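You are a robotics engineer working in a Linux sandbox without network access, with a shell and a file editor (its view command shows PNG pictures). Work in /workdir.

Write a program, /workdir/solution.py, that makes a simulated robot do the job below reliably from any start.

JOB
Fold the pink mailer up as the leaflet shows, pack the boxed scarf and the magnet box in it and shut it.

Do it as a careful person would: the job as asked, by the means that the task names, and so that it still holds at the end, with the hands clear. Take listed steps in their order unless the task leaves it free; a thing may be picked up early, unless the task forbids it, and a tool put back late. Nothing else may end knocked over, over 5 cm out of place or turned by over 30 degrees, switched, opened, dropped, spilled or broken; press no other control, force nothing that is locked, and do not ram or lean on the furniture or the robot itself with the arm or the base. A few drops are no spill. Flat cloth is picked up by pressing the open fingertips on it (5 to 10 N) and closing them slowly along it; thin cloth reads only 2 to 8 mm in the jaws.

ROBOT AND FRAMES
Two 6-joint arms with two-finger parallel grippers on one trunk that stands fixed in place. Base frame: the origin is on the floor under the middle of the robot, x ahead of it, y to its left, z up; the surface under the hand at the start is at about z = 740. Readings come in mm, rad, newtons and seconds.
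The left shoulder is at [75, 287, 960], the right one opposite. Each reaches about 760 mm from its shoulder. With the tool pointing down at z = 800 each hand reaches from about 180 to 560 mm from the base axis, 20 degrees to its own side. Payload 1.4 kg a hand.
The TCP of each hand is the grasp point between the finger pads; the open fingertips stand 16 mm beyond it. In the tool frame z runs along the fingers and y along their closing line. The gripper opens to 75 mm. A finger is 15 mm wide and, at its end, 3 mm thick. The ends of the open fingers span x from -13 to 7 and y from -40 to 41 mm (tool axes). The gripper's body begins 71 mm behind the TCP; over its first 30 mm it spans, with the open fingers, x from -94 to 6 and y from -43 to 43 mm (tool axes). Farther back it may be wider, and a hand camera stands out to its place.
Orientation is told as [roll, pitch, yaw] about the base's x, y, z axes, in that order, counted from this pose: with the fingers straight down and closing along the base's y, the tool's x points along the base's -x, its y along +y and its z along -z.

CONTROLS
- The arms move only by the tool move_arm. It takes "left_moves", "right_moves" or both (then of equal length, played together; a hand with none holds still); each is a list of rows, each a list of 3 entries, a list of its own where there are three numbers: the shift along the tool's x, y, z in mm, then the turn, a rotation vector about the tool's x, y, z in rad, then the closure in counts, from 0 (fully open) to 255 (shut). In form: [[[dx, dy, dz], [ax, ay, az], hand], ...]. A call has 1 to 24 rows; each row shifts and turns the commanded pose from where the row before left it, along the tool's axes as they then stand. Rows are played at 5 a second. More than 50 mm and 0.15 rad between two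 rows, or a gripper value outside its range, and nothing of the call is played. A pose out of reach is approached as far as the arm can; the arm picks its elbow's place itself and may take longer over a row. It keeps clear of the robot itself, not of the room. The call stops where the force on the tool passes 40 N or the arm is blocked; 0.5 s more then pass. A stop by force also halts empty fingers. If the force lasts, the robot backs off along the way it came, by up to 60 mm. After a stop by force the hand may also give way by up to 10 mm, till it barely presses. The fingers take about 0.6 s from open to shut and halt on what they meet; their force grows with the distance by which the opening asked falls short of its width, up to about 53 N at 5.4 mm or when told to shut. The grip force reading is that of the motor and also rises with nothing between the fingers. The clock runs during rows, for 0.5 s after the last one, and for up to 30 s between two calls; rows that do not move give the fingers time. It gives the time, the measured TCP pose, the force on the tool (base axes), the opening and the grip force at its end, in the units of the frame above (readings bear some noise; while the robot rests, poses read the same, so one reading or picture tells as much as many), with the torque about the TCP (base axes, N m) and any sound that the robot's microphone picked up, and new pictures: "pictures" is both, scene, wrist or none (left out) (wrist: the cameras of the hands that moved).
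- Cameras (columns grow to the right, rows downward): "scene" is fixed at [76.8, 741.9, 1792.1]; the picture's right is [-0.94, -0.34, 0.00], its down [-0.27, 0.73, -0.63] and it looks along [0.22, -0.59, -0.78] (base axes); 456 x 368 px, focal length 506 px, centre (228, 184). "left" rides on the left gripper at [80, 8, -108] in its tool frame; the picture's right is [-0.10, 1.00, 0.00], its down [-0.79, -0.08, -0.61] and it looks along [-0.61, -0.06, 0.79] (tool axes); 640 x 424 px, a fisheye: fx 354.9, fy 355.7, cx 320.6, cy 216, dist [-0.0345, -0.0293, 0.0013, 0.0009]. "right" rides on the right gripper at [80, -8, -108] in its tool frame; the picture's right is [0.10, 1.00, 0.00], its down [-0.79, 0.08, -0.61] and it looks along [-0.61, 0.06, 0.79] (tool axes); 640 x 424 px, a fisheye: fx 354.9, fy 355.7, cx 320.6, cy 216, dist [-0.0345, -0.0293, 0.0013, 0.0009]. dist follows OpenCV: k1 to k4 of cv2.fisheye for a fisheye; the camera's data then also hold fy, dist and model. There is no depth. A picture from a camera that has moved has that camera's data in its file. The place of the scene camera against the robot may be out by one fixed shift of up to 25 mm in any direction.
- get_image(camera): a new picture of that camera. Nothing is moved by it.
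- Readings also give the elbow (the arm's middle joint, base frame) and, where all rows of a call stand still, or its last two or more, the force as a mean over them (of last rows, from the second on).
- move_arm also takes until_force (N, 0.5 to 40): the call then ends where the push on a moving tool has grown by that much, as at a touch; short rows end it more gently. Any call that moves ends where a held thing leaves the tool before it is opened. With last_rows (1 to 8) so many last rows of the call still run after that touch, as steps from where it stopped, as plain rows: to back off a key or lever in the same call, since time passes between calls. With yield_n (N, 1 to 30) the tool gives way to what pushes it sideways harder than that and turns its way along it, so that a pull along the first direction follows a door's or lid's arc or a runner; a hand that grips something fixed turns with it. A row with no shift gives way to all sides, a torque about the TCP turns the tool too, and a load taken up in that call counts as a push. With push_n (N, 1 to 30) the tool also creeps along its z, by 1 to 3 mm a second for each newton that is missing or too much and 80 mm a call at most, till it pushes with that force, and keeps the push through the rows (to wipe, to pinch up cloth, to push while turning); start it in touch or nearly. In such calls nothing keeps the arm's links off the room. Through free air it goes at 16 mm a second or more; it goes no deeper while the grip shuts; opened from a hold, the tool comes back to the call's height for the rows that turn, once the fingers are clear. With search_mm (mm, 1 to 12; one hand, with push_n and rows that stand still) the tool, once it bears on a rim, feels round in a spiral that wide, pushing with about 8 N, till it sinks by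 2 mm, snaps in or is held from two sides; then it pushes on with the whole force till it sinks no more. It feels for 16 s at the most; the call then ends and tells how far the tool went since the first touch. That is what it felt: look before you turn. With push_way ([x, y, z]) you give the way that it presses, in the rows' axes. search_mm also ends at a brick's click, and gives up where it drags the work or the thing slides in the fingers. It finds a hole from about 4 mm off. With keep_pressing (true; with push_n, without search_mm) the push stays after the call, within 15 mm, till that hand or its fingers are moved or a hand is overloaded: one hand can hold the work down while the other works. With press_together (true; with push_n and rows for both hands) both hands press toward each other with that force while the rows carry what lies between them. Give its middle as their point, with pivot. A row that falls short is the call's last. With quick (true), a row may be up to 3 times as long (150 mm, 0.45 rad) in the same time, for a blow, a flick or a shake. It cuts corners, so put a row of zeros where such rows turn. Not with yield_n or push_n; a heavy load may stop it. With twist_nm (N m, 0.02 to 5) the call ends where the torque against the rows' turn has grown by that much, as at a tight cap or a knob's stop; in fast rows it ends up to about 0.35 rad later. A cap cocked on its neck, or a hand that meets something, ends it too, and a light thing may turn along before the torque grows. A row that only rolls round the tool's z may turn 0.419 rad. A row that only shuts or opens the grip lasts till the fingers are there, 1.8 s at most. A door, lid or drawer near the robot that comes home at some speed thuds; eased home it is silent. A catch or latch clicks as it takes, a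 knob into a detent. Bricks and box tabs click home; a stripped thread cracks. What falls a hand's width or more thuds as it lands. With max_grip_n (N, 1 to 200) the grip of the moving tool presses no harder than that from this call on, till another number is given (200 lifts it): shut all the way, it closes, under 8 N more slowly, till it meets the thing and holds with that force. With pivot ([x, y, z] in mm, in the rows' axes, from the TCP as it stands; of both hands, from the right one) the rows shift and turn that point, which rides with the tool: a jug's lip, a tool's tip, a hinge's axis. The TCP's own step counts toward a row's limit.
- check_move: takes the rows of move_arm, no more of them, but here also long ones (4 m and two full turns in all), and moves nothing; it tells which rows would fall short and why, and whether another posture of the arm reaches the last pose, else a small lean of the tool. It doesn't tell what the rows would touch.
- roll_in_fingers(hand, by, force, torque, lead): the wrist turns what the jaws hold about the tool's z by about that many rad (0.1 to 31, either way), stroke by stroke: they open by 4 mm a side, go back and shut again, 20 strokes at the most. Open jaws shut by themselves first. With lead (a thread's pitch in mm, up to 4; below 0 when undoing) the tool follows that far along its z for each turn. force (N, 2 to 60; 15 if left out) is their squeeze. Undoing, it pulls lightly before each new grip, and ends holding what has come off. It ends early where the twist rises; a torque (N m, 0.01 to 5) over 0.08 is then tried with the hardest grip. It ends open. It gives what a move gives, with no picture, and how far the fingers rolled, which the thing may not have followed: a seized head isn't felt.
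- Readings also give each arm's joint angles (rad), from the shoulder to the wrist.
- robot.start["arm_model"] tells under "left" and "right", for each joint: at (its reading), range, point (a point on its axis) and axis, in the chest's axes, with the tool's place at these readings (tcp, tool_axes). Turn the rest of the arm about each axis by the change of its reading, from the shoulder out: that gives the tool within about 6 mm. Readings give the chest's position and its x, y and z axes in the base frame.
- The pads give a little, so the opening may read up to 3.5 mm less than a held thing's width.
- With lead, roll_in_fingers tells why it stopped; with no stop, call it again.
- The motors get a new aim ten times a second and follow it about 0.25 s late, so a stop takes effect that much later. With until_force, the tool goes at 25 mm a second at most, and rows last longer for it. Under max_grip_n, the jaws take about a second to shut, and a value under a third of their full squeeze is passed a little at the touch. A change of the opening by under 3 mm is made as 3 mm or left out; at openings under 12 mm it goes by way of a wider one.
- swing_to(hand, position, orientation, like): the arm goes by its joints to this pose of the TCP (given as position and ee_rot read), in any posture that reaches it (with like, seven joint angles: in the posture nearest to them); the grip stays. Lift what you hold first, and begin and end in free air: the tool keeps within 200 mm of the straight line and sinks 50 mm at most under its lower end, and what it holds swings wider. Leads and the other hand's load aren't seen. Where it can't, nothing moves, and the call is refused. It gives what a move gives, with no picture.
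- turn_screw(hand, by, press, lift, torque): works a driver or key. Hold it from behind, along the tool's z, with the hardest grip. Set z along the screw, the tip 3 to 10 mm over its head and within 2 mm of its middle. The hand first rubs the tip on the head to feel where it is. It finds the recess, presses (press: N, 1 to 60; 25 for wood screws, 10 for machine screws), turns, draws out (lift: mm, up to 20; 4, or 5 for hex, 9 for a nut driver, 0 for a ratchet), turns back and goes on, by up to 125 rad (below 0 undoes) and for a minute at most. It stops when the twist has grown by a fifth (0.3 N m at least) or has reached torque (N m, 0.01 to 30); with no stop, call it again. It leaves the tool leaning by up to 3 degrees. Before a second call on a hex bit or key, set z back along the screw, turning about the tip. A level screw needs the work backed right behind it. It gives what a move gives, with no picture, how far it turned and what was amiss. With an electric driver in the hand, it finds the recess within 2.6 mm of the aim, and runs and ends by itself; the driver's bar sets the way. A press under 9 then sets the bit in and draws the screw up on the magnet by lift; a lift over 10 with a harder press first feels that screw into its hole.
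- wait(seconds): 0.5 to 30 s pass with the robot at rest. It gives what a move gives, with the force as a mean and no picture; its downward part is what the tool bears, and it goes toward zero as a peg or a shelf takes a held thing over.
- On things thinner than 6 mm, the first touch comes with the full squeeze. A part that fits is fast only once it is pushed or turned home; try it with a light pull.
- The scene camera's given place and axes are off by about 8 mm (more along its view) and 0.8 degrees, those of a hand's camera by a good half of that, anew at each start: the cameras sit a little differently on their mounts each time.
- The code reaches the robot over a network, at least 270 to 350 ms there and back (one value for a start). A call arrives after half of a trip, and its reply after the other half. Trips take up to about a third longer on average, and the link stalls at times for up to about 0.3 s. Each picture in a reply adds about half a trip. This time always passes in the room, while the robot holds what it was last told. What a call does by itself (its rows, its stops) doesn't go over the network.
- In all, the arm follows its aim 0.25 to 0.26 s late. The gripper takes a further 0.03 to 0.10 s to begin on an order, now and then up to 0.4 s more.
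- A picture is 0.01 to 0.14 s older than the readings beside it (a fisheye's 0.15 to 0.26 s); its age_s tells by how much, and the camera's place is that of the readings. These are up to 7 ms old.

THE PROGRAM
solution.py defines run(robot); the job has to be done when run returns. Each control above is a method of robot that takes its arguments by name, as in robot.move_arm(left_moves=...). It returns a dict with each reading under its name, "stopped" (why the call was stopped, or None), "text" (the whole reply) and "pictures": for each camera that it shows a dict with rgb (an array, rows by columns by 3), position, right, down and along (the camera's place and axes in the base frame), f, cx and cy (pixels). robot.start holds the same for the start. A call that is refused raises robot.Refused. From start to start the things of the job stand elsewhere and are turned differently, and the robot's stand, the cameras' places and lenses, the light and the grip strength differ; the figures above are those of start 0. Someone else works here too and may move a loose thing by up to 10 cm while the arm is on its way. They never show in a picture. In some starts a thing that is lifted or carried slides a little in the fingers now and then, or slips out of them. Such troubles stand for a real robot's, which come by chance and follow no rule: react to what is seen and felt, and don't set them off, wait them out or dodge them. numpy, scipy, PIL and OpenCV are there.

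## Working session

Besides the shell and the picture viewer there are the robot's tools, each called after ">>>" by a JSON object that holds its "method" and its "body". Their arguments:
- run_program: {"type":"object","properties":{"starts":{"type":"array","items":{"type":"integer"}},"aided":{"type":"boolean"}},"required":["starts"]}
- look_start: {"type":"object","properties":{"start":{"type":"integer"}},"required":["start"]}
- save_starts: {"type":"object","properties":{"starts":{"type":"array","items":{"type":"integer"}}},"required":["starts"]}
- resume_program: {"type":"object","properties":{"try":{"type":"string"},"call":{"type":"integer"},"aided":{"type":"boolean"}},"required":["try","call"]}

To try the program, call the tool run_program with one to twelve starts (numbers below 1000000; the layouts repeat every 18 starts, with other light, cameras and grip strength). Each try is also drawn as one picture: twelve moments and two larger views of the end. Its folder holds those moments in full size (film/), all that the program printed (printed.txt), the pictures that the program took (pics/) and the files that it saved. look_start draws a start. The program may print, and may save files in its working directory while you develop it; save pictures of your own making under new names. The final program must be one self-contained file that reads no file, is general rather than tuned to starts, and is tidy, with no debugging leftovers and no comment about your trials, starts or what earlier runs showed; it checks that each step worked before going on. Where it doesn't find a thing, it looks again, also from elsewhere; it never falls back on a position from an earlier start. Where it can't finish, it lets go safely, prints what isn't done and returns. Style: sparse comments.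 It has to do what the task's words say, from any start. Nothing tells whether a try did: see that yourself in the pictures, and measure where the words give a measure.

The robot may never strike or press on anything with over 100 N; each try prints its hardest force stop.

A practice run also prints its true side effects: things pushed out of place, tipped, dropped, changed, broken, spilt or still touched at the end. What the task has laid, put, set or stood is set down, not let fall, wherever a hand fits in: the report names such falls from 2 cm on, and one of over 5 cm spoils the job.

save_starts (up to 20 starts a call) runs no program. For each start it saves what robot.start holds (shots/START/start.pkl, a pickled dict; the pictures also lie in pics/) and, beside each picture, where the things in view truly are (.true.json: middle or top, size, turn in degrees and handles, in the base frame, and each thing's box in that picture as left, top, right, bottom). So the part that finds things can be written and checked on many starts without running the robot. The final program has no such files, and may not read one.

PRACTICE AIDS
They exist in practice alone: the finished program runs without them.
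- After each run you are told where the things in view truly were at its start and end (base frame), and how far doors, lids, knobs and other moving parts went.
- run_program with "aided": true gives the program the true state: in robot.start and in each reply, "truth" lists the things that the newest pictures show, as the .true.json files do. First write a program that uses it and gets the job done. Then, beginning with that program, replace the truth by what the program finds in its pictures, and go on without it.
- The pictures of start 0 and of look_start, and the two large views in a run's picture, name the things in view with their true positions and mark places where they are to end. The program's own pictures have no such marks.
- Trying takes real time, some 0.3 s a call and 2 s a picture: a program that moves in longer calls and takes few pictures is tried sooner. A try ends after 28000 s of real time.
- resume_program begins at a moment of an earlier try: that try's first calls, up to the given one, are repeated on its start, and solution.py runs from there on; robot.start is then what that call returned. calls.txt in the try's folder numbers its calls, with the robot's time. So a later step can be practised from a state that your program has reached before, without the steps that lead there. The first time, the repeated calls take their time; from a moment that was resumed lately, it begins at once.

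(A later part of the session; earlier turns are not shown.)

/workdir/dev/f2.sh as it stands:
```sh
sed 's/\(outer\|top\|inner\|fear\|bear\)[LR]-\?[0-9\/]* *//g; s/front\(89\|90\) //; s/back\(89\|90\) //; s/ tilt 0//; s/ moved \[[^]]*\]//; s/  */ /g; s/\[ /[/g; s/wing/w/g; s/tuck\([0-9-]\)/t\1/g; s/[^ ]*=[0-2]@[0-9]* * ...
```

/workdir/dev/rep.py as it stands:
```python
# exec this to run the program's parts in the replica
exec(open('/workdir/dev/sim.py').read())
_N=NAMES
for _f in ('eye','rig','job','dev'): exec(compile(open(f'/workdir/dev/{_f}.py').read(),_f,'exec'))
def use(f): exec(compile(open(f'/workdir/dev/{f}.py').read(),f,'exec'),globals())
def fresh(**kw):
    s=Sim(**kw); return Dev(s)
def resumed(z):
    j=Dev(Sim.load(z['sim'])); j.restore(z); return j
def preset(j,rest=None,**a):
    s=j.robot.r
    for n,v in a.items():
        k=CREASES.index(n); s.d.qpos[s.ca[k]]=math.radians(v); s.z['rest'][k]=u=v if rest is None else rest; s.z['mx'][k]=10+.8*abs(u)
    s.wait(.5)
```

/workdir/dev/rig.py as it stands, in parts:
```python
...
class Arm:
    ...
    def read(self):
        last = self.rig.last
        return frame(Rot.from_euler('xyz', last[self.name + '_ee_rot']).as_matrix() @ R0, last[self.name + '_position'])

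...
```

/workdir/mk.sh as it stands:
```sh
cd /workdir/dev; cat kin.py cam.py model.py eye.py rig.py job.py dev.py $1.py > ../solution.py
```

```bash
cd /workdir; cat dev/rig.py; cat dev/dev.py dev/x9.py
```

```text
TIP = vec(3, 0, 14.5)
UP = vec(0, 0, 1)
STIFFNESS = vec(300, 300, 300, 33, 20, 13) * 1000
WORK_X, LID_X = 408, 395
TRUNK = vec(-60, -430, 835), vec(175, 430, 890)
MIRROR = np.diag([1.0, -1.0, 1.0, 1.0])
WANDER = np.array([dict(front=2, back=2, tuck=3, fear=2.5, bear=2.5, wing=4).get(c.rstrip('LR'), 1) for c in CREASES])


class Trouble(Exception):
    pass


def cs(deg):
    return math.cos(math.radians(deg)), math.sin(math.radians(deg))


def tool(point, z, x, at=TIP):
    z = unit(z)
    x = unit(x - z * (z @ x))
    R = np.c_[x, np.cross(z, x), z]
    return frame(R, np.asarray(point, float) - R @ at)


def pose(point, ahead, inward, camera, at=TIP):
    """The tool with its point `at` here, the fingers tipped ahead and inward, the camera on this bearing."""
    z = vec(math.tan(math.radians(ahead)), -math.tan(math.radians(inward)), -1)
    return tool(point, z, vec(*cs(camera), 0), at)


def shifted(T, by):
    return frame(T[:3, :3], T[:3, 3] + by)


def between(A, B, step, turn=0.12):
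    w, d = rv(A[:3, :3].T @ B[:3, :3]), B[:3, 3] - A[:3, 3]
    n = max(1, math.ceil(np.linalg.norm(d) / step), math.ceil(np.linalg.norm(w) / turn))
    return [frame(A[:3, :3] @ rm(w * k / n), A[:3, 3] + d * k / n) for k in range(1, n + 1)]


def closure(opening):
    return int(round(255 * (1 - min(max(opening, 0), 75) / 75)))


class Arm:
    """Poses are in the mailer's frame, mirrored for the right arm so that +y is the arm's own side."""

    def __init__(self, rig, name):
        self.rig, self.name, self.s = rig, name, SIDE[name]
        self.offset = np.zeros(6)
        self.sag = np.zeros(6)
        self.brace = np.zeros(3)
        self.holding = 0
        self.lens = nominal_lens(self.s)
        self.load, self.slip = [], np.eye(4)
        self.seen = self.latched = False
        self.aim = self.read()
        self.grip = closure(self.opening)

    @property
    def opening(self):
        return self.rig.last[self.name + '_opening']

    @property
    def other(self):
        return self.rig.right if self.s > 0 else self.rig.left

    def crease(self, name):
        return name if name in PANELS else part(name, self.s)

    def angle(self, name):
        return self.rig.angles[self.crease(name)]

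    def expect(self, **creases):
        """Note where a move should have left these creases: an angle and its spread for each."""
        for name, (angle, spread) in creases.items():
            self.rig.angles[self.crease(name)], self.rig.spread[self.crease(name)] = angle, spread

    def own(self, T):
        return T if self.s > 0 else MIRROR @ T @ MIRROR

    def read(self):
        last = self.rig.last
        return frame(Rot.from_euler('xyz', last[self.name + '_ee_rot']).as_matrix() @ R0, last[self.name + '_position'])

    def q(self):
        return joints(self.name, self.read())[0]

    def in_base(self):
        return links(self.name, self.q() + self.offset)[-1]

    def pose(self):
        return self.own(inv(self.rig.mailer) @ self.in_base())

    def tip(self, at=TIP):
        return apply(self.pose(), at)

    def solve(self, T):
        return joints(self.name, self.rig.mailer @ self.own(T))[0] - self.offset

    def slack(self, T):
        U = self.rig.mailer @ self.own(T)
        V = links(self.name, self.solve(T))[-1]
        camera = apply(V, [80, 8 * self.s, -117])
        gap = np.linalg.norm(camera - np.clip(camera, *TRUNK)) - 40
        return min(joints(self.name, U)[1], joints(self.name, V)[1], gap / 150)

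    def within_reach(self, T):
        """T itself, or T leaned a little about the fingertip where the arm would pass a limit or meet the trunk."""
        tip = apply(T, TIP)

        def lean(w):
            return frame(rm(w), tip - rm(w) @ tip) @ T
        for _ in range(40):
            slack = self.slack(T)
            if slack > 0.015:
                return T
            T = lean(0.018 * unit([self.slack(lean(w)) - slack + 1e-9 for w in np.eye(3) * .004]))
        raise Trouble(f'the {self.name} arm does not reach {tip.round()}')

    def route(self, poses, step):
        out, A, self.brace = [], self.aim, np.zeros(3)
        for T in map(self.within_reach, poses):
            q = np.clip(self.solve(T) + self.sag, LIMITS[:, 0] + .01, LIMITS[:, 1] - .01)
            B = links(self.name, q)[-1]
            leg = between(A, B, step)
            if min(joints(self.name, U)[1] for U in leg) < 0:
                q0, leg = joints(self.name, A)[0], [A]
                for t in np.linspace(0, 1, 2 + int(abs(q - q0).max() / .08))[1:]:
                    leg += between(leg[-1], links(self.name, q0 + t * (q - q0))[-1], step)
                leg = leg[1:]
            out.append(leg)
            A = B
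        return out

    def go(self, *poses, **how):
        return self.rig.go({self: poses}, **how)

    def settle(self, T, tries=2, near=1.2, **how):
        """Come to rest at a pose, making up for sag and friction."""
        T = self.within_reach(T)
        self.go(T, still=2, **how)
        for _ in range(tries):
            if np.linalg.norm(self.tip() - apply(T, TIP)) < near:
                break
            self.sag = np.clip(self.sag + 0.9 * (self.solve(T) - self.q()), -.06, .06)
            self.go(T, still=2)

    def set_grip(self, opening, rows=2, **how):
        self.grip = closure(opening)
        return self.rig.play({self: [(self.aim, self.grip)] * rows}, **how)

    def press(self, force, by=(0, 0, 0), rows=6, **how):
        """Push on what lies below with this force while sliding by so much, braced against the joints' give."""
        q = self.q()
        J = np.array([apply(links(self.name, q + d)[-1] - links(self.name, q)[-1], TIP) for d in np.eye(6) * .001]) * 1000
        before, self.brace = self.brace, J[:, 2] / STIFFNESS @ J * [-.7, -.7, 0] * max(force - 5, 0)
        by = self.rig.mailer[:3, :3] @ (vec(1, self.s, 1) * by) + self.brace - before
        done = self.rig.press({self: by}, force, rows, **how)
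        self.holding = force if done and 'keep_pressing' in how else 0
        return done

    def level(self, by):
        """Pressing lets the robot's own aim creep down; take its height from the readings again."""
        self.aim = shifted(self.aim, UP * (self.read()[2, 3] + by - self.aim[2, 3]))

    def resync(self):
        """At rest in free air the hand is where it was told, unless a stop has reset the robot's own aim."""
        gap = inv(self.aim) @ self.read()
        self.rig.gap(self, gap)
        if np.linalg.norm(rv(gap[:3, :3])) > .045 or np.linalg.norm(gap[:3, 3]) > 10:
            self.aim, self.sag = self.read(), np.zeros(6)

    def rise(self, by):
        self.sag, start = np.zeros(6), self.read()[2, 3]
        for _ in range(4):
            path, self.brace = between(self.aim, shifted(self.aim, UP * by - self.brace), 12), np.zeros(3)
            self.rig.play({self: [(T, self.grip) for T in path + path[-1:]]})
            if self.read()[2, 3] > start + 5:
                break
        self.level(1)


class Rig:
    def __init__(self, robot):
        self.robot, self.last = robot, robot.start
        self.mailer = np.eye(4)
        self.angles = dict.fromkeys(CREASES, 0.0)
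        self.spread = dict.fromkeys(CREASES, 1.0)
        self.left, self.right = Arm(self, 'left'), Arm(self, 'right')
        self.arms = (self.left, self.right)
        self.heard = ''
        self.drift = 2

    def go(self, targets, step=30, opening=None, still=0, **how):
        """Take each arm through its poses; opening is one number or one for each pose."""
        legs = {arm: arm.route(poses, step) for arm, poses in targets.items()}
        paths = {}
        for arm, route in legs.items():
            grips = [arm.grip] * len(route) if opening is None else \
                [closure(o) for o in np.broadcast_to(opening, len(route))]
            paths[arm], before = [], arm.grip
            for leg, grip in zip(route, grips):
                paths[arm] += [(T, round(before + (grip - before) * (k + 1) / len(leg))) for k, T in enumerate(leg)]
                before = grip
        n = max(map(len, paths.values())) + still
        return self.play({arm: p + p[-1:] * (n - len(p)) for arm, p in paths.items()}, **how)

    def press(self, shifts, force, rows, **how):
        self.drift = 12
        way = sum(arm.in_base()[:3, :3].T @ -UP for arm in shifts) / len(shifts)
        paths = {arm: [(shifted(arm.aim, by * (k + 1) / rows), arm.grip) for k in range(rows)]
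                 for arm, by in shifts.items()}
        return self.play(paths, push_n=force, push_way=unit(way).tolist(), **how)

    def play(self, paths, **how):
        """Send the rows; False if the robot cut them short."""
        n, first = len(next(iter(paths.values()))), 0
        while first < n:
            rows = {}
            for arm, path in paths.items():
                rows[arm.name + '_moves'] = moves = []
                for T, grip in path[first:first + 24]:
                    T = between(arm.aim, T, 48, .145)[0]
                    d = inv(arm.aim) @ T
                    moves.append([d[:3, 3].tolist(), rv(d[:3, :3]).tolist(), int(grip)])
                    arm.aim, arm.grip = T, grip
            self.last = self.robot.move_arm(**rows, pictures='none', **how)
            text = self.last['text']
            self.heard += ' '.join(line for line in text.split('\n') if line.startswith(('heard', 'sound')))
            short = bool(self.last['stopped']) or 'out of reach' in text or 'would meet' in text
            for arm in paths:
                arm.holding = 0
                if short:
                    arm.aim, arm.brace = arm.read(), np.zeros(3)
                elif 'push_n' in how:
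                    arm.level(-how['push_n'] / 3)
            slipped = re.search(r'stopped in row (\d+).*left the tool', text)
            for arm in self.arms:
                if arm.holding and self.last['stopped']:
                    force, arm.aim, arm.brace = arm.holding, arm.read(), np.zeros(3)
                    arm.press(force / 2, rows=3)
                    arm.press(force, rows=4, keep_pressing=True)
            if short and not slipped:
                return False
            first += int(slipped[1]) if slipped else 24
        return True

    def picture(self, arm):
        return View(self.robot.get_image(camera=arm.name)['pictures'][arm.name])

    def look(self, arm, *mishaps, margin=0):
        """Bring the mailer's place and folds up to date; mishaps are other angles that the creases may stand at."""
        view, spread = self.picture(arm), vec(*self.spread.values())
        view.rgb = view.rgb * (1 - hull_mask(view, arm.lens, arm.load))[..., None]
        spread = np.minimum(np.hypot(spread, WANDER), np.maximum(spread, 4 * WANDER))
        camera, hidden = inv(self.mailer) @ arm.in_base() @ arm.lens, gripper_mask(view, arm.lens, arm.opening)
        guesses = [{**self.angles, **{arm.crease(c): angle for c, angle in m.items()}} for m in ({}, *mishaps)]
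        loose = max(self.drift, 5 if arm.seen else 15)
        fits = [perceive(view, hidden, camera, vec(*guess.values()), loose, spread) for guess in guesses]
        best = np.argmax([fit['score'] - margin * (k > 0) for k, fit in enumerate(fits)])
        fit, self.angles = fits[best], guesses[best]
        found = fit['hits'].sum() > max(25, .45 * fit['shown'].sum())
        if found:
            self.fuse(arm, fit['camera'] @ inv(arm.lens))
            self.angles, spread = dict(zip(CREASES, fit['angles'])), np.minimum(spread, 2 * fit['doubt'])
        self.spread, self.fit = dict(zip(CREASES, spread)), fit
        return found

    def see(self, arm, *mishaps):
        if not self.look(arm, *mishaps):
            raise Trouble('the mailer is not where it was')

    def locate(self):
        """Find the mailer anywhere before the robot, by its silhouette in all three cameras."""
        views = [View(self.robot.get_image(camera=c)['pictures'][c]) for c in ('scene', 'left', 'right')]
        middle = frame(p=(WORK_X, 0, TABLE))
        move, _ = seek([Shade(view, inv(middle) @ view.pose) for view in views], self.angles, (120, 210), (-24, 0, 24))
        self.mailer = middle @ move

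    def fuse(self, arm, hand):
        """Share what a picture told of the hand's place between the mailer's place and the arm's offsets."""
        M, q = self.mailer, arm.q()
        if arm.seen:
            self.drift = max(self.drift, np.linalg.norm((M @ hand - arm.in_base())[:2, 3]) - 6)
        loose = np.radians(vec(.3, .5, .5, .9, .9, .9) if arm.seen else vec(2, 2, 2, 3, 3, 3))

        def place(x):
            return M @ frame(rz(x[2]), [x[0], x[1], 0])

        def misfit(x):
            offset = joints(arm.name, place(x) @ hand)[0] - q
            return np.r_[(offset - arm.offset) / loose, offset / .08, x / (self.drift * vec(1, 1, .35))]

        self.mailer = place(least_squares(misfit, np.zeros(3), diff_step=None).x)
        arm.offset = joints(arm.name, self.mailer @ hand)[0] - q
        arm.seen, self.drift = True, 3


# ---- development only: truth, logs, resume, replica
import pickle, sys, glob, traceback, os
np.set_printoptions(precision=1, suppress=True, linewidth=170)
TN = {'front wall': 'front', 'back wall': 'back', 'lid': 'lid', 'tuck flap': 'tuck'}
for _a, _b in (('left', 'L'), ('right', 'R')):
    TN.update({_a + ' ' + k: v + _b for k, v in (('front ear', 'fear'), ('back ear', 'bear'), ('outer wall', 'outer'), ('wall top', 'top'), ('inner wall', 'inner'), ('lid wing', 'wing'))})
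IDS = {(385, 270): 0, (508, 365): 1, (441, 331): 2, (455, 356): 3, (388, 288): 4, (502, 302): 5, (438, 378): 6, (431, 229): 7, (367, 272): 8, (460, 415): 9, (496, 217): 10, (449, 257): 11, (518, 343): 12, (505, 341): 13, (527, 293): 14, (498, 335): 15, (524, 275): 16, (457, 341): 17}
def start_id(robot):
    for t in robot.start.get('truth', []):
        if t['name'] == 'boxed scarf': return IDS.get((int(t['centre'][0]), int(t['centre'][1])))
def brief(a): return ' '.join(f'{k}{v:.0f}' for k, v in a.items() if abs(v) > 1.5)
def overlay(view, camera, angles, k=2):
    im = cv2.resize(view.rgb[..., ::-1], None, fx=k, fy=k, interpolation=cv2.INTER_CUBIC); S = Sight(view)
    i, local, _, _, pink = S.outline(camera, angles); at = S.place(camera, angles, i, local)[2]
    for p, c in zip((at + .5) * k - .5, pink): cv2.circle(im, (int(p[0] * 16), int(p[1] * 16)), 20, (255, 0, 0) if c else (0, 120, 255), -1, cv2.LINE_AA, 4)
    return im
class Tap:
    def __init__(s, robot): s.r = robot; s.start = robot.start; s.n = 0; s.Refused = robot.Refused; s.truth = {}; s.things = {}; s.eat(robot.start)
    def eat(s, r):
        if 'sim' in r: s.truth = dict(r['sim']['ang']); s.sim = r['sim']
        for t in r.get('truth', []):
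            if 'now' in t: s.truth[TN[t['name'][12:]]] = t['now']
            else: s.things[t['name']] = t
    def __getattr__(s, name):
        f = getattr(s.r, name)
        if not callable(f): return f
        def call(**kw):
            r = f(**kw); s.n += 1; s.eat(r)
            for l in r['text'].split('\n'):
                if l and not l.startswith(('clock', 'left_', 'right_', 'chest', 'left joints', 'right joints', 'stops so far')) and name != 'get_image': print('   !', s.n, l[:200])
            return r
        return call
class Dev(Job):
    AIDED = True
    def __init__(s, robot):
        s.replica = 'sim' in robot.start
        super().__init__(Tap(robot)); s.shots = []; s.states = []; s.id = start_id(robot); s.done = None; s.rng = np.random.default_rng(1)
        if not s.replica and robot.start['clock'] > 0:
            for f in sorted(glob.glob('/workdir/runs/*/states.pkl'))[::-1]:
                hit = [z for z in pickle.load(open(f, 'rb')) if abs(z['clock'] - robot.start['clock']) < .11 and np.allclose(z['pos'], robot.start['left_position'] + robot.start['right_position'], atol=.6)]
                if hit: s.restore(hit[-1]); print('resumed', f, s.done); break
            else: raise SystemExit('no state')
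    def state(s, name):
        return dict(done=name, lead=s.arms.index(s.lead), n=s.robot.n, id=s.id, truth=dict(s.robot.truth), things=s.robot.things, clock=s.last['clock'], pos=s.last['left_position'] + s.last['right_position'],
                    rig=pickle.dumps({k: v for k, v in s.__dict__.items() if k in s.KEEP}), arms=pickle.dumps([{k: v for k, v in a.__dict__.items() if k != 'rig'} for a in s.arms]))
    KEEP = ('bias', 'drift', 'mailer', 'angles', 'heard', 'spread', 'first')
    def restore(s, z):
        s.__dict__.update(pickle.loads(z['rig'])); s.done, s.robot.n, s.id = z['done'], z['n'], z['id']; s.robot.truth = {**z['truth'], **s.robot.truth}; s.robot.things = {**z['things'], **s.robot.things}
        for a, d in zip(s.arms, pickle.loads(z['arms'])): a.__dict__.update(d)
        s.lead = s.arms[z['lead'] if 'lead' in z else s.first]
        s.done = dict(s_survey='survey', s_back='back_wall', s_front='front_wall', s_ears1='first_ears', s_seat='second_side', s_pack='pack_magnets', s_tuck='fold_flaps').get(s.done, s.done)
    def mark(s, name):
        s.last = s.robot.wait(seconds=.5); z = s.state(name); print(f'=== {name} call {s.robot.n} t {s.last["clock"]:.0f}', brief(s.robot.truth or s.angles))
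        if s.replica:
            z['sim'] = s.robot.r.dump(); print('   hits', ' '.join(f'{k}={v[0]:.0f}@{v[1]}' for k, v in s.robot.r.hits.items())); s.robot.r.hits.clear(); z['frame'] = len(s.robot.r.film or []); print('   frame', z['frame'])
        s.states.append(z)
    def save(s):
        if not s.replica: pickle.dump(s.states, open('states.pkl', 'wb')); pickle.dump(s.shots, open('shots.pkl', 'wb'))
    def true_mailer(s):
        if s.replica: M = s.robot.sim['M']; return frame(rz(math.degrees(math.atan2(M[1, 0], M[0, 0]))), [*M[:2, 3], 740])
        if 'pink mailer' not in s.robot.things: return s.mailer
        t = s.robot.things['pink mailer']; return frame(rz(t['yaw'] + 90), [*t['centre'][:2], 740])
    def where(s):
        if s.replica: M = s.robot.sim['M']; return f'M {M[:2,3].round()} {math.degrees(math.atan2(M[1,0],M[0,0])):.0f} tilt {math.degrees(math.acos(min(1,M[2,2]))):.0f}'
        t = s.robot.things.get('pink mailer'); return f"M {t['centre'][:2]} {t['yaw']+90:.0f} tilt {t['tilt']}" if t else ''
    def note(s, arm, text='', pic=True):
        if pic and not s.replica:
            r = s.robot.get_image(camera=arm.name); s.shots.append(dict(n=s.robot.n, arm=arm.name, pic=r['pictures'][arm.name], camera=inv(s.mailer) @ arm.in_base() @ arm.lens, lens=arm.lens, truth=dict(s.robot.truth), note=text, things=dict(s.robot.things)))
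        print(f' {s.robot.n}' + (f' f{len(s.robot.r.film)}' if s.replica else ''), f'{arm.name[0]} {text} tip', arm.tip(), 'o', arm.opening, 'g', round(s.last.get(arm.name + '_grip_force')), 'F', s.last[arm.name + '_contact_force'], brief(s.robot.truth), s.where())
    def gap(s, arm, g):
        a, d = np.degrees(np.linalg.norm(rv(g[:3, :3]))), np.linalg.norm(g[:3, 3])
        if a > 2.58 or d > 10: print(f' {s.robot.n} {arm.name[0]} gap {a:.1f} {d:.1f} RESYNC')
    def true_item(s, name):
        if s.replica: M = s.robot.sim['items'][name]; return frame(rz(math.degrees(math.atan2(M[1, 0], M[0, 0]))), M[:3, 3]), math.degrees(math.acos(min(1, M[2, 2])))
        t = s.robot.things.get(name, dict(yaw=0, centre=(0, 0, 0), tilt=0)); return frame(rz(t['yaw']), t['centre']), t['tilt']
    def find(s, arm, name, around, reach, hidden_ends=0):
        if s.replica:
            s.last = s.robot.wait(seconds=.5); sim = s.robot.sim; V = arm.in_base() @ inv(sim['hand'][arm.name]) @ sim['items'][name]
            U = frame(rz(math.degrees(math.atan2(V[1, 0], V[0, 0]))), V[:3, 3] + UP * ITEMS[name][2] / 2)
            if np.linalg.norm(U[:2, 3] - around[:2]) > reach: U = None
        else:
            U = super().find(arm, name, around, reach, hidden_ends); camera = arm.in_base() @ arm.lens
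            s.shots.append(dict(n=s.robot.n, arm=arm.name, pic=s.pic, base=camera, lens=arm.lens, opening=arm.opening, item=name, around=around, reach=reach, U=U, q=0, things=dict(s.robot.things), truth=dict(s.robot.truth), camera=inv(s.mailer) @ camera))
        T, tilt = s.true_item(name); yaw = lambda U: round(math.degrees(math.atan2(U[1, 0], U[0, 0])) % 180)
        print(f' {s.robot.n} {arm.name[0]} find {name}', *(('NONE',) if U is None else (apply(inv(s.mailer), U[:3, 3]), yaw(inv(s.mailer) @ U))), 'true', apply(inv(s.true_mailer()), T[:3, 3]), yaw(inv(s.true_mailer()) @ T), 'tilt', round(tilt))
        return U

    def withdraw(s):
        print('=== WITHDRAW', s.robot.n, brief(s.robot.truth), s.where()); super().withdraw()
    def attempt(s, name, step):
        def logged():
            try: step()
            except Exception as e: print('=== RAISED', repr(e), [f.name for f in traceback.extract_tb(e.__traceback__)][1:]); raise
        return super().attempt(name, logged)

    def locate(s):
        if s.replica: s.mailer = s.true_mailer()
        else: super().locate()
        print('locate', s.mailer[:2, 3], round(math.degrees(math.asin(s.mailer[1, 0]))), s.where())

    def calibrate(s):
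        if s.replica:
            s.go({a: [pose((-30, 110, 110), 10, 15, 180)] for a in s.arms}, still=1)
            for a in s.arms: s.look(a)
        else: super().calibrate()

    def mind_load(s, arm, name):
        if s.replica:
            global slippage, gripper_mask
            if 'SLIP' in globals(): SLIP(s, arm, name)
            s.last = s.robot.wait(seconds=.5); sim = s.robot.sim; h = ITEMS[name][2]; top = inv(pose((0, 0, 4 - h), 0, 12, 90))
            V = inv(top) @ inv(sim['hand'][arm.name]) @ sim['items'][name]; p = apply(V, UP * h / 2); n = V[:3, 2]
            move = frame(rx(math.degrees(math.atan2(-n[1], n[2]))), p * [0, 1, 1])
            slippage = lambda *a: move; gripper_mask = lambda *a: 0
        return super().mind_load(arm, name)
    def picture(s, arm):
        if s.replica: return None
        r = s.robot.get_image(camera=arm.name); s.pic = r['pictures'][arm.name]
        s.fresh = {TN[t['name'][12:]]: t['now'] for t in r.get('truth', []) if 'now' in t}
        return View(s.pic)
    def look(s, arm, *mishaps, **kw):
        before = arm.tip(); text = ''
        if s.replica:
            s.last = s.robot.wait(seconds=.5); sim = s.robot.sim; s.angles.update(sim['ang']); found = True
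            U = inv(s.true_mailer()) @ sim['hand'][arm.name] @ frame(rm(s.rng.normal(size=3) * .003), s.rng.normal(size=3) * .5); s.fuse(arm, U)
        else:
            z = dict(arm=arm.name, camera=inv(s.mailer) @ arm.in_base() @ arm.lens, lens=arm.lens, prior=dict(s.angles), spread=dict(s.spread), drift=s.drift, mishaps=mishaps, opening=arm.opening, by=[f.name for f in traceback.extract_stack()[-4:-1]], mailer=s.mailer, base=arm.in_base() @ arm.lens)
            found = super().look(arm, *mishaps, **kw); r = s.fit
            z.update(n=s.robot.n, pic=s.pic, truth=dict(s.robot.truth), fresh=s.fresh, things=dict(s.robot.things), fit=r, found=found); s.shots.append(z)
            text = f"{r['hits'].sum():.0f}/{r['shown'].sum():.0f}" + ('' if found else ' NOTFOUND')
            bad = {k: v for k, v in s.fresh.items() if abs(v - s.angles[k]) > 5}
            if bad: text += ' WRONG ' + ' '.join(f'{k}{s.angles[k]:.0f}/{v:.0f}' for k, v in bad.items())
            if s.AIDED and s.fresh and s.done in s.LATE and (not found or any(abs(v - s.angles[k]) > 12 for k, v in bad.items())):
                s.angles.update(s.fresh); text += ' FALLBACK'
        print(f' {s.robot.n} {arm.name[0]} look', text, 'tip', arm.tip(), 'moved', arm.tip() - before, brief(s.robot.truth or s.angles), s.where(), '' if s.replica else f'est {s.mailer[:2, 3].round()} {math.degrees(math.asin(s.mailer[1, 0])):.0f}')
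        return found
    LATE = ()
def harness(robot, body, cls=Dev):
    keep = sys.stdout; sys.stdout = open('out.txt', 'w', buffering=1); job = None
    try: job = cls(robot); body(job)
    except BaseException: traceback.print_exc(file=sys.stdout, limit=-4); print(traceback.format_exc()[-300:], file=keep)
    finally:
        if job: job.save()
        sys.stdout.close(); sys.stdout = keep

def body(j, until=None):
    steps = j.steps(); names = [f.__name__ for f in steps.values()]
    for name, f in list(steps.items())[names.index(j.done) + 1 if j.done else 0:]:
        if not j.attempt(name, f): print('=== GAVE UP', name); break
        if j.replica and f.__name__ == 'front_wall': preset(j, 83, front=88); preset(j, 83, back=74); preset(j, lid=0)
        j.mark(f.__name__)
        if f.__name__ == until: break
def run(robot): harness(robot, body)
```

```bash
cd /workdir; (SAVE=0 SHOW='===|hits|!|Trying' W=200 timeout 500 python dev/var.py x9 first_ears pack_scarf ac "MU=(.5,.45)" | sh dev/f2.sh | head -60)
```

```text
## MU=(.5,.45)
a ! 198 heard: click,click
a === first_side call 215 t 359 front85 back86 wL-29 
a hits l_f0:floor=27@147 r_f0:=4@81 r_f0:=4@169 r_f0:front=7@222 r_f0:table=11@316 r_f0:=10@328 GAP fing-1_2-fing1_
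a ! 245 heard: click,click
a === second_side call 270 t 438 lid-18 wL-29 
a hits r_f0:=34@624 r_f0:=29@503 l_f0:table=10@538 l_f0:=9@542 l_f1:=3@589 l_f0:=10@626 GAP w2-w2=30@617 r_f1:=5@625 r_f1:=6@694 l_f0:=
a === pack_scarf call 320 t 502 lid-18 wL-29 
a hits r_f0:=30@776 r_f0:=27@764 l_f0:boxed scarf=30@844
c ! 204 heard: click,click
c === first_side call 222 t 367 front85 back86 wL-29 
c hits l_f0:floor=26@464 r_f0:=3@75 r_f0:=3@174 r_f0:front=8@227 r_f0:table=10@327 r_f0:=10@334 GAP fing-1_2-fing1_
c ! 252 heard: click,click
c === second_side call 277 t 447 lid-19 wL-29 
c hits r_f0:=34@632 r_f0:=29@509 l_f0:table=11@538 l_f0:=10@635 r_f1:=6@703 l_f0:=7@639 GAP w2-w2=31@626 r_f1:=7@634 l_f2:inner
c === pack_scarf call 328 t 509 lid-19 wL-29 
c hits r_f0:=35@774 r_f0:=30@790 l_f0:boxed scarf=25@845 l_f0:floor=4@889
```

```bash
cd /workdir; sh mk.sh x9; python -c "import ast;ast.parse(open('solution.py').read())"; cp dev/eye.py tmp/eye_045.py; cp dev/job.py tmp/job_045.py; cp dev/rig.py tmp/rig_045.py
```

```text
(no output)
```

>>> {"method": "run_program", "body": {"starts": [32,39,36,41,46,120,127,146,201,205,211,214], "aided": true}}

```text
start 32: the program ran to its end; ended at 1142 s after 615 calls; force stops 0; side effects: none; picture: runs/048_start32/film.png
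truly, at the start (base frame, mm): pink mailer middle [481.0, -30.0, 741.0], turned -90.0 degrees; boxed scarf middle [527.0, 293.0, 749.0], turned -91.0 degrees; pink mailer inside top [485.0, -30.0, 743.0], turned -90.0 degrees; magnet box middle [529.0, -356.0, 748.0], turned -80.0 degrees; pink mailer right inner wall middle [481.0, -216.0, 741.0], turned to 0.0 degrees (shut 90.0, open 0.0)
truly, at the end (base frame, mm): pink mailer middle [399.0, -7.0, 741.0], turned -90.0 degrees; boxed scarf middle [403.0, -5.0, 752.0], turned -90.0 degrees; pink mailer inside top [403.0, -7.0, 743.0], turned -90.0 degrees; magnet box middle [399.0, -13.0, 769.0], turned -92.0 degrees; pink mailer right wall top middle [398.0, -92.0, 803.0], turned to 85.8 degrees (shut 90.0, open 0.0); pink mailer left wall top middle [399.0, 79.0, 802.0], turned to 92.8 degrees (shut 90.0, open 0.0); pink mailer right outer wall middle [398.0, -95.0, 772.0], turned to 89.6 degrees (shut 90.0, open 0.0); pink mailer left outer wall middle [399.0, 82.0, 772.0], turned to 89.6 degrees (shut 90.0, open 0.0); pink mailer right inner wall middle [398.0, -88.0, 773.0], turned to 93.5 degrees (shut 90.0, open 0.0); pink mailer left inner wall middle [399.0, 75.0, 772.0], turned to 86.6 degrees (shut 90.0, open 0.0); pink mailer left lid wing middle [400.0, 69.0, 778.0], turned to 94.4 degrees (shut 90.0, open 0.0); pink mailer lid middle [399.0, -7.0, 800.0], turned to 91.5 degrees (shut 90.0, open 0.0); pink mailer front wall middle [344.0, -6.0, 772.0], turned to 89.4 degrees (shut 90.0, open 0.0); pink mailer tuck flap middle [347.0, -6.0, 771.0], turned to 88.1 degrees (shut 90.0, open 0.0); pink mailer back wall middle [452.0, -7.0, 772.0], turned to 91.0 degrees (shut 90.0, open 0.0)
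truly, parts that move: pink mailer right inner wall turns from 90 (shut) to 0 (open) degrees: 0 at the start, -1.5 to 110.8 on the way, 93.5 at the end; pink mailer right outer wall turns from 90 (shut) to 0 (open) degrees: -0 at the start, -0.5 to 90.4 on the way, 89.6 at the end; pink mailer left outer wall turns from 90 (shut) to 0 (open) degrees: -0 at the start, -0.3 to 90.4 on the way, 89.6 at the end; pink mailer right wall top turns from 90 (shut) to 0 (open) degrees: 0 at the start, 0 to 98.8 on the way, 85.8 at the end; pink mailer left wall top turns from 90 (shut) to 0 (open) degrees: 0 at the start, -0.1 to 99 on the way, 92.8 at the end; pink mailer right front ear turns from 90 (shut) to 0 (open) degrees: -0 at the start, -43.6 to 157.4 on the way, 89.5 at the end; pink mailer left front ear turns from 90 (shut) to 0 (open) degrees: -0 at the start, -33.9 to 154.1 on the way, 89.6 at the end; pink mailer left inner wall turns from 90 (shut) to 0 (open) degrees: 0 at the start, -0.6 to 111.2 on the way, 86.6 at the end

start 39: the program ran to its end; ended at 1222 s after 609 calls; force stops 1, the hardest at 40 N; side effects: none; picture: runs/048_start39/film.png
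truly, at the start (base frame, mm): pink mailer middle [431.0, 20.0, 741.0], turned -90.0 degrees; boxed scarf middle [455.0, 356.0, 749.0], turned -77.0 degrees; pink mailer inside top [435.0, 20.0, 743.0], turned -90.0 degrees; magnet box middle [462.0, -308.0, 748.0], turned -95.0 degrees; pink mailer left front ear middle [348.0, 129.0, 741.0], turned to -0.0 degrees (shut 90.0, open 0.0); pink mailer right front ear middle [348.0, -89.0, 741.0], turned to -0.0 degrees (shut 90.0, open 0.0); pink mailer left outer wall middle [431.0, 139.0, 741.0], turned to -0.0 degrees (shut 90.0, open 0.0); pink mailer left wall top middle [431.0, 173.0, 741.0], turned to 0.0 degrees (shut 90.0, open 0.0); pink mailer front wall middle [347.0, 20.0, 741.0], turned to 0.0 degrees (shut 90.0, open 0.0); pink mailer left inner wall middle [431.0, 206.0, 741.0], turned to 0.0 degrees (shut 90.0, open 0.0); pink mailer right outer wall middle [431.0, -99.0, 741.0], turned to -0.0 degrees (shut 90.0, open 0.0); pink mailer right wall top middle [431.0, -133.0, 741.0], turned to 0.0 degrees (shut 90.0, open 0.0); pink mailer right inner wall middle [431.0, -166.0, 741.0], turned to 0.0 degrees (shut 90.0, open 0.0); pink mailer left back ear middle [514.0, 129.0, 741.0], turned to 0.0 degrees (shut 90.0, open 0.0); pink mailer back wall middle [516.0, 20.0, 741.0], turned to -0.0 degrees (shut 90.0, open 0.0); pink mailer right back ear middle [514.0, -89.0, 741.0], turned to 0.0 degrees (shut 90.0, open 0.0)
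truly, at the end (base frame, mm): pink mailer right wall top middle [415.0, -69.0, 802.0], turned to 91.7 degrees (shut 90.0, open 0.0); pink mailer left wall top middle [408.0, 101.0, 803.0], turned to 87.4 degrees (shut 90.0, open 0.0); pink mailer right outer wall middle [416.0, -73.0, 772.0], turned to 89.6 degrees (shut 90.0, open 0.0); pink mailer left outer wall middle [407.0, 104.0, 772.0], turned to 89.5 degrees (shut 90.0, open 0.0); pink mailer right inner wall middle [415.0, -66.0, 772.0], turned to 87.6 degrees (shut 90.0, open 0.0); pink mailer left inner wall middle [408.0, 97.0, 773.0], turned to 92.0 degrees (shut 90.0, open 0.0); pink mailer right lid wing middle [416.0, -59.0, 778.0], turned to 95.7 degrees (shut 90.0, open 0.0); pink mailer left lid wing middle [409.0, 90.0, 778.0], turned to 96.1 degrees (shut 90.0, open 0.0); pink mailer lid middle [412.0, 16.0, 800.0], turned to 91.4 degrees (shut 90.0, open 0.0); pink mailer front wall middle [357.0, 13.0, 772.0], turned to 89.3 degrees (shut 90.0, open 0.0); pink mailer tuck flap middle [360.0, 13.0, 771.0], turned to 88.2 degrees (shut 90.0, open 0.0); pink mailer back wall middle [465.0, 18.0, 772.0], turned to 91.0 degrees (shut 90.0, open 0.0)
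truly, parts that move: pink mailer left front ear turns from 90 (shut) to 0 (open) degrees: -0 at the start, -32.6 to 165 on the way, 89.5 at the end; pink mailer right front ear turns from 90 (shut) to 0 (open) degrees: -0 at the start, -43.3 to 162.4 on the way, 89.6 at the end; pink mailer left outer wall turns from 90 (shut) to 0 (open) degrees: -0 at the start, -0 to 90.4 on the way, 89.5 at the end; pink mailer left wall top turns from 90 (shut) to 0 (open) degrees: 0 at the start, -0.1 to 98.7 on the way, 87.4 at the end; pink mailer front wall turns from 90 (shut) to 0 (open) degrees: 0 at the start, 0 to 150.6 on the way, 89.3 at the end; pink mailer left inner wall turns from 90 (shut) to 0 (open) degrees: 0 at the start, -0.9 to 111.3 on the way, 92 at the end; pink mailer right outer wall turns from 90 (shut) to 0 (open) degrees: -0 at the start, -0 to 90.4 on the way, 89.6 at the end; pink mailer right wall top turns from 90 (shut) to 0 (open) degrees: 0 at the start, -0.1 to 98.3 on the way, 91.7 at the end

start 36: the program ran to its end; ended at 1163 s after 608 calls; force stops 1, the hardest at 40 N; side effects: none; picture: runs/048_start36/film.png
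truly, at the start (base frame, mm): pink mailer middle [331.0, -80.0, 741.0], turned -90.0 degrees; boxed scarf middle [385.0, 270.0, 749.0], turned -118.0 degrees; pink mailer inside top [335.0, -80.0, 743.0], turned -90.0 degrees; magnet box middle [381.0, -399.0, 748.0], turned -89.0 degrees; pink mailer left front ear middle [248.0, 29.0, 741.0], turned to -0.0 degrees (shut 90.0, open 0.0); pink mailer right wall top middle [331.0, -233.0, 741.0], turned to 0.0 degrees (shut 90.0, open 0.0); pink mailer right inner wall middle [331.0, -266.0, 741.0], turned to 0.0 degrees (shut 90.0, open 0.0); pink mailer right outer wall middle [331.0, -199.0, 741.0], turned to -0.0 degrees (shut 90.0, open 0.0); pink mailer left outer wall middle [331.0, 39.0, 741.0], turned to -0.0 degrees (shut 90.0, open 0.0); pink mailer left wall top middle [331.0, 73.0, 741.0], turned to 0.0 degrees (shut 90.0, open 0.0); pink mailer right front ear middle [248.0, -189.0, 741.0], turned to -0.0 degrees (shut 90.0, open 0.0); pink mailer left inner wall middle [331.0, 106.0, 741.0], turned to 0.0 degrees (shut 90.0, open 0.0); pink mailer right back ear middle [414.0, -189.0, 741.0], turned to 0.0 degrees (shut 90.0, open 0.0); pink mailer front wall middle [247.0, -80.0, 741.0], turned to 0.0 degrees (shut 90.0, open 0.0); pink mailer left back ear middle [414.0, 29.0, 741.0], turned to 0.0 degrees (shut 90.0, open 0.0); pink mailer back wall middle [416.0, -80.0, 741.0], turned to -0.0 degrees (shut 90.0, open 0.0)
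truly, at the end (base frame, mm): boxed scarf middle [405.0, -7.0, 752.0], turned -89.0 degrees; pink mailer inside top [408.0, -8.0, 743.0], turned -89.0 degrees; magnet box middle [407.0, -11.0, 769.0], turned -89.0 degrees; pink mailer right wall top middle [406.0, -94.0, 803.0], turned to 88.5 degrees (shut 90.0, open 0.0); pink mailer left wall top middle [402.0, 77.0, 802.0], turned to 92.9 degrees (shut 90.0, open 0.0); pink mailer right outer wall middle [406.0, -97.0, 772.0], turned to 89.5 degrees (shut 90.0, open 0.0); pink mailer right inner wall middle [406.0, -90.0, 773.0], turned to 90.9 degrees (shut 90.0, open 0.0); pink mailer left outer wall middle [402.0, 80.0, 772.0], turned to 89.6 degrees (shut 90.0, open 0.0); pink mailer left inner wall middle [402.0, 73.0, 772.0], turned to 86.4 degrees (shut 90.0, open 0.0); pink mailer left lid wing middle [403.0, 67.0, 778.0], turned to 93.0 degrees (shut 90.0, open 0.0); pink mailer lid middle [404.0, -9.0, 800.0], turned to 91.5 degrees (shut 90.0, open 0.0); pink mailer front wall middle [350.0, -10.0, 772.0], turned to 89.4 degrees (shut 90.0, open 0.0); pink mailer tuck flap middle [353.0, -10.0, 771.0], turned to 88.1 degrees (shut 90.0, open 0.0); pink mailer back wall middle [457.0, -7.0, 772.0], turned to 91.0 degrees (shut 90.0, open 0.0); mailer leaflet middle [740.0, -119.0, 873.0], turned -99.0 degrees
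truly, parts that move: pink mailer left front ear turns from 90 (shut) to 0 (open) degrees: -0 at the start, -32.6 to 162.3 on the way, 89.5 at the end; pink mailer right wall top turns from 90 (shut) to 0 (open) degrees: 0 at the start, 0 to 98.5 on the way, 88.5 at the end; pink mailer right inner wall turns from 90 (shut) to 0 (open) degrees: 0 at the start, -1.6 to 100.7 on the way, 90.9 at the end; pink mailer right outer wall turns from 90 (shut) to 0 (open) degrees: -0 at the start, -0 to 90.4 on the way, 89.5 at the end; pink mailer left outer wall turns from 90 (shut) to 0 (open) degrees: -0 at the start, -1.5 to 90.5 on the way, 89.6 at the end; pink mailer left wall top turns from 90 (shut) to 0 (open) degrees: 0 at the start, 0 to 98.9 on the way, 92.9 at the end; pink mailer right front ear turns from 90 (shut) to 0 (open) degrees: -0 at the start, -43.1 to 160.2 on the way, 89.5 at the end; pink mailer left inner wall turns from 90 (shut) to 0 (open) degrees: 0 at the start, -1.2 to 110.1 on the way, 86.4 at the end

start 41: the program ran to its end; ended at 1239 s after 635 calls; force stops 0; side effects: none; picture: runs/048_start41/film.png
truly, at the start (base frame, mm): pink mailer middle [431.0, -30.0, 741.0], turned -90.0 degrees; boxed scarf middle [502.0, 302.0, 749.0], turned -113.0 degrees; pink mailer inside top [435.0, -30.0, 743.0], turned -90.0 degrees; magnet box middle [461.0, -352.0, 748.0], turned -89.0 degrees; pink mailer right front ear middle [348.0, -139.0, 741.0], turned to -0.0 degrees (shut 90.0, open 0.0); pink mailer front wall middle [347.0, -30.0, 741.0], turned to 0.0 degrees (shut 90.0, open 0.0); pink mailer right outer wall middle [431.0, -149.0, 741.0], turned to -0.0 degrees (shut 90.0, open 0.0); pink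 mailer right wall top middle [431.0, -183.0, 741.0], turned to 0.0 degrees (shut 90.0, open 0.0); pink mailer right inner wall middle [431.0, -216.0, 741.0], turned to 0.0 degrees (shut 90.0, open 0.0); pink mailer right back ear middle [514.0, -138.0, 741.0], turned to 0.0 degrees (shut 90.0, open 0.0); pink mailer left front ear middle [348.0, 79.0, 741.0], turned to -0.0 degrees (shut 90.0, open 0.0); pink mailer back wall middle [516.0, -30.0, 741.0], turned to -0.0 degrees (shut 90.0, open 0.0); pink mailer left outer wall middle [431.0, 89.0, 741.0], turned to -0.0 degrees (shut 90.0, open 0.0); pink mailer left wall top middle [431.0, 123.0, 741.0], turned to 0.0 degrees (shut 90.0, open 0.0); pink mailer right lid wing middle [599.0, -129.0, 741.0], turned to 0.0 degrees (shut 90.0, open 0.0); pink mailer left back ear middle [514.0, 79.0, 741.0], turned to 0.0 degrees (shut 90.0, open 0.0)
truly, at the end (base frame, mm): boxed scarf middle [402.0, 5.0, 752.0], turned -92.0 degrees; pink mailer inside top [404.0, 2.0, 743.0], turned -90.0 degrees; magnet box middle [404.0, 1.0, 769.0], turned -90.0 degrees; pink mailer left wall top middle [400.0, 87.0, 802.0], turned to 93.5 degrees (shut 90.0, open 0.0); pink mailer right wall top middle [400.0, -83.0, 803.0], turned to 82.2 degrees (shut 90.0, open 0.0); pink mailer left outer wall middle [400.0, 91.0, 772.0], turned to 89.6 degrees (shut 90.0, open 0.0); pink mailer right outer wall middle [400.0, -87.0, 772.0], turned to 89.6 degrees (shut 90.0, open 0.0); pink mailer left inner wall middle [400.0, 83.0, 772.0], turned to 85.9 degrees (shut 90.0, open 0.0); pink mailer right inner wall middle [400.0, -79.0, 773.0], turned to 97.0 degrees (shut 90.0, open 0.0); pink mailer left lid wing middle [401.0, 77.0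, 778.0], turned to 96.2 degrees (shut 90.0, open 0.0); pink mailer lid middle [400.0, 2.0, 800.0], turned to 91.4 degrees (shut 90.0, open 0.0); pink mailer front wall middle [346.0, 2.0, 772.0], turned to 89.3 degrees (shut 90.0, open 0.0); pink mailer tuck flap middle [349.0, 2.0, 771.0], turned to 88.2 degrees (shut 90.0, open 0.0); pink mailer back wall middle [453.0, 2.0, 772.0], turned to 91.0 degrees (shut 90.0, open 0.0)
truly, parts that move: pink mailer right front ear turns from 90 (shut) to 0 (open) degrees: -0 at the start, -46.7 to 161.5 on the way, 89.5 at the end; pink mailer front wall turns from 90 (shut) to 0 (open) degrees: 0 at the start, 0 to 151.6 on the way, 89.3 at the end; pink mailer right outer wall turns from 90 (shut) to 0 (open) degrees: -0 at the start, -0 to 90.4 on the way, 89.6 at the end; pink mailer right wall top turns from 90 (shut) to 0 (open) degrees: 0 at the start, -0.1 to 98.7 on the way, 82.2 at the end; pink mailer right inner wall turns from 90 (shut) to 0 (open) degrees: 0 at the start, -1.6 to 111.3 on the way, 97 at the end; pink mailer right back ear turns from 90 (shut) to 0 (open) degrees: 0 at the start, -14 to 158.7 on the way, 89.5 at the end; pink mailer left front ear turns from 90 (shut) to 0 (open) degrees: -0 at the start, -35.9 to 156.8 on the way, 89.5 at the end; pink mailer back wall turns from 90 (shut) to 0 (open) degrees: -0 at the start, -0 to 148.6 on the way, 91 at the end

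start 46: the program ran to its end; ended at 2190 s after 1123 calls; force stops 0; side effects: none; picture: runs/048_start46/film.png
truly, at the start (base frame, mm): pink mailer middle [431.0, -130.0, 741.0], turned -90.0 degrees; boxed scarf middle [496.0, 217.0, 749.0], turned -116.0 degrees; pink mailer inside top [435.0, -130.0, 743.0], turned -90.0 degrees; magnet box middle [499.0, -457.0, 748.0], turned -87.0 degrees; pink mailer right inner wall middle [431.0, -316.0, 741.0], turned to 0.0 degrees (shut 90.0, open 0.0); pink mailer right front ear middle [348.0, -239.0, 741.0], turned to -0.0 degrees (shut 90.0, open 0.0); pink mailer right wall top middle [431.0, -283.0, 741.0], turned to 0.0 degrees (shut 90.0, open 0.0); pink mailer right outer wall middle [431.0, -249.0, 741.0], turned to -0.0 degrees (shut 90.0, open 0.0)
truly, at the end (base frame, mm): boxed scarf middle [554.0, -63.0, 752.0], turned -52.0 degrees; magnet box middle [551.0, -62.0, 769.0], turned -53.0 degrees; pink mailer right wall top middle [602.0, -132.0, 803.0], turned to 85.0 degrees (shut 90.0, open 0.0); pink mailer right lid wing middle [593.0, -125.0, 814.0], turned to 97.2 degrees (shut 90.0, open 0.0); pink mailer right outer wall middle [604.0, -134.0, 772.0], turned to 89.6 degrees (shut 90.0, open 0.0); pink mailer left wall top middle [498.0, 3.0, 802.0], turned to 92.8 degrees (shut 90.0, open 0.0); pink mailer left lid wing middle [503.0, -7.0, 814.0], turned to 96.7 degrees (shut 90.0, open 0.0); pink mailer left outer wall middle [496.0, 6.0, 772.0], turned to 89.6 degrees (shut 90.0, open 0.0); pink mailer left inner wall middle [500.0, 0.0, 772.0], turned to 86.5 degrees (shut 90.0, open 0.0); pink mailer tuck flap middle [503.0, -101.0, 858.0], turned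 to 41.8 degrees (shut 90.0, open 0.0); pink mailer lid middle [558.0, -58.0, 832.0], turned to 55.1 degrees (shut 90.0, open 0.0); pink mailer front wall middle [508.0, -97.0, 772.0], turned to 90.8 degrees (shut 90.0, open 0.0); pink mailer back wall middle [593.0, -32.0, 772.0], turned to 90.4 degrees (shut 90.0, open 0.0); mailer leaflet middle [863.0, -176.0, 873.0], turned -86.0 degrees
truly, parts that move: pink mailer right inner wall turns from 90 (shut) to 0 (open) degrees: 0 at the start, -0.7 to 110.2 on the way, 94.3 at the end; pink mailer right front ear turns from 90 (shut) to 0 (open) degrees: -0 at the start, -40.6 to 168.7 on the way, 89.5 at the end; pink mailer right wall top turns from 90 (shut) to 0 (open) degrees: 0 at the start, 0 to 98.3 on the way, 85 at the end; pink mailer right outer wall turns from 90 (shut) to 0 (open) degrees: -0 at the start, -0 to 90.4 on the way, 89.6 at the end; pink mailer left outer wall turns from 90 (shut) to 0 (open) degrees: -0 at the start, -0 to 90.5 on the way, 89.6 at the end; pink mailer left wall top turns from 90 (shut) to 0 (open) degrees: 0 at the start, -0.1 to 98.7 on the way, 92.8 at the end; pink mailer left front ear turns from 90 (shut) to 0 (open) degrees: -0 at the start, -33.4 to 155.7 on the way, 89.5 at the end; pink mailer left inner wall turns from 90 (shut) to 0 (open) degrees: 0 at the start, -0.8 to 110.3 on the way, 86.5 at the end

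start 120: the program ran to its end; ended at 1175 s after 600 calls; force stops 0; side effects: none; picture: runs/048_start120/film.png
truly, at the start (base frame, mm): pink mailer middle [481.0, -30.0, 741.0], turned -90.0 degrees; boxed scarf middle [518.0, 343.0, 749.0], turned -65.0 degrees; pink mailer inside top [485.0, -30.0, 743.0], turned -90.0 degrees; magnet box middle [527.0, -358.0, 748.0], turned -98.0 degrees; pink mailer right inner wall middle [481.0, -216.0, 741.0], turned to 0.0 degrees (shut 90.0, open 0.0); pink mailer right front ear middle [398.0, -139.0, 741.0], turned to -0.0 degrees (shut 90.0, open 0.0)
truly, at the end (base frame, mm): pink mailer middle [398.0, 4.0, 741.0], turned -90.0 degrees; boxed scarf middle [402.0, 1.0, 752.0], turned -90.0 degrees; magnet box middle [398.0, 1.0, 769.0], turned -91.0 degrees; pink mailer right wall top middle [398.0, -81.0, 803.0], turned to 87.1 degrees (shut 90.0, open 0.0); pink mailer left wall top middle [398.0, 89.0, 802.0], turned to 92.7 degrees (shut 90.0, open 0.0); pink mailer right outer wall middle [398.0, -85.0, 772.0], turned to 89.5 degrees (shut 90.0, open 0.0); pink mailer right inner wall middle [398.0, -78.0, 773.0], turned to 92.2 degrees (shut 90.0, open 0.0); pink mailer left outer wall middle [398.0, 92.0, 772.0], turned to 89.6 degrees (shut 90.0, open 0.0); pink mailer left inner wall middle [398.0, 85.0, 772.0], turned to 86.6 degrees (shut 90.0, open 0.0); pink mailer left lid wing middle [400.0, 80.0, 778.0], turned to 92.8 degrees (shut 90.0, open 0.0); pink mailer lid middle [399.0, 4.0, 800.0], turned to 91.5 degrees (shut 90.0, open 0.0); pink mailer front wall middle [344.0, 4.0, 772.0], turned to 89.4 degrees (shut 90.0, open 0.0); pink mailer tuck flap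 middle [347.0, 4.0, 771.0], turned to 88.1 degrees (shut 90.0, open 0.0); pink mailer back wall middle [452.0, 4.0, 772.0], turned to 91.0 degrees (shut 90.0, open 0.0)
truly, parts that move: pink mailer right inner wall turns from 90 (shut) to 0 (open) degrees: 0 at the start, -1.6 to 110.8 on the way, 92.2 at the end; pink mailer right front ear turns from 90 (shut) to 0 (open) degrees: -0 at the start, -42.7 to 164.1 on the way, 89.5 at the end; pink mailer right outer wall turns from 90 (shut) to 0 (open) degrees: -0 at the start, -0 to 90.5 on the way, 89.5 at the end; pink mailer right wall top turns from 90 (shut) to 0 (open) degrees: 0 at the start, -0.1 to 98.7 on the way, 87.1 at the end; pink mailer left outer wall turns from 90 (shut) to 0 (open) degrees: -0 at the start, -0.2 to 90.5 on the way, 89.6 at the end; pink mailer left front ear turns from 90 (shut) to 0 (open) degrees: -0 at the start, -32.8 to 160.6 on the way, 89.5 at the end; pink mailer left wall top turns from 90 (shut) to 0 (open) degrees: 0 at the start, -0.1 to 98.9 on the way, 92.7 at the end; pink mailer left inner wall turns from 90 (shut) to 0 (open) degrees: 0 at the start, -0.8 to 110.5 on the way, 86.6 at the end

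start 127: the program ran to its end; ended at 1191 s after 607 calls; force stops 1, the hardest at 40 N; side effects: none; picture: runs/048_start127/film.png
truly, at the start (base frame, mm): pink mailer middle [431.0, 20.0, 741.0], turned -90.0 degrees; boxed scarf middle [508.0, 365.0, 749.0], turned -76.0 degrees; pink mailer inside top [435.0, 20.0, 743.0], turned -90.0 degrees; magnet box middle [501.0, -305.0, 748.0], turned -91.0 degrees; pink mailer left front ear middle [348.0, 129.0, 741.0], turned to -0.0 degrees (shut 90.0, open 0.0); pink mailer right front ear middle [348.0, -89.0, 741.0], turned to -0.0 degrees (shut 90.0, open 0.0); pink mailer front wall middle [347.0, 20.0, 741.0], turned to 0.0 degrees (shut 90.0, open 0.0); pink mailer left outer wall middle [431.0, 139.0, 741.0], turned to -0.0 degrees (shut 90.0, open 0.0); pink mailer left wall top middle [431.0, 173.0, 741.0], turned to 0.0 degrees (shut 90.0, open 0.0); pink mailer left inner wall middle [431.0, 206.0, 741.0], turned to 0.0 degrees (shut 90.0, open 0.0); pink mailer right outer wall middle [431.0, -99.0, 741.0], turned to -0.0 degrees (shut 90.0, open 0.0); pink mailer right wall top middle [431.0, -133.0, 741.0], turned to 0.0 degrees (shut 90.0, open 0.0); pink mailer right inner wall middle [431.0, -166.0, 741.0], turned to 0.0 degrees (shut 90.0, open 0.0); pink mailer left back ear middle [514.0, 129.0, 741.0], turned to 0.0 degrees (shut 90.0, open 0.0); pink mailer back wall middle [516.0, 20.0, 741.0], turned to -0.0 degrees (shut 90.0, open 0.0); pink mailer right back ear middle [514.0, -89.0, 741.0], turned to 0.0 degrees (shut 90.0, open 0.0)
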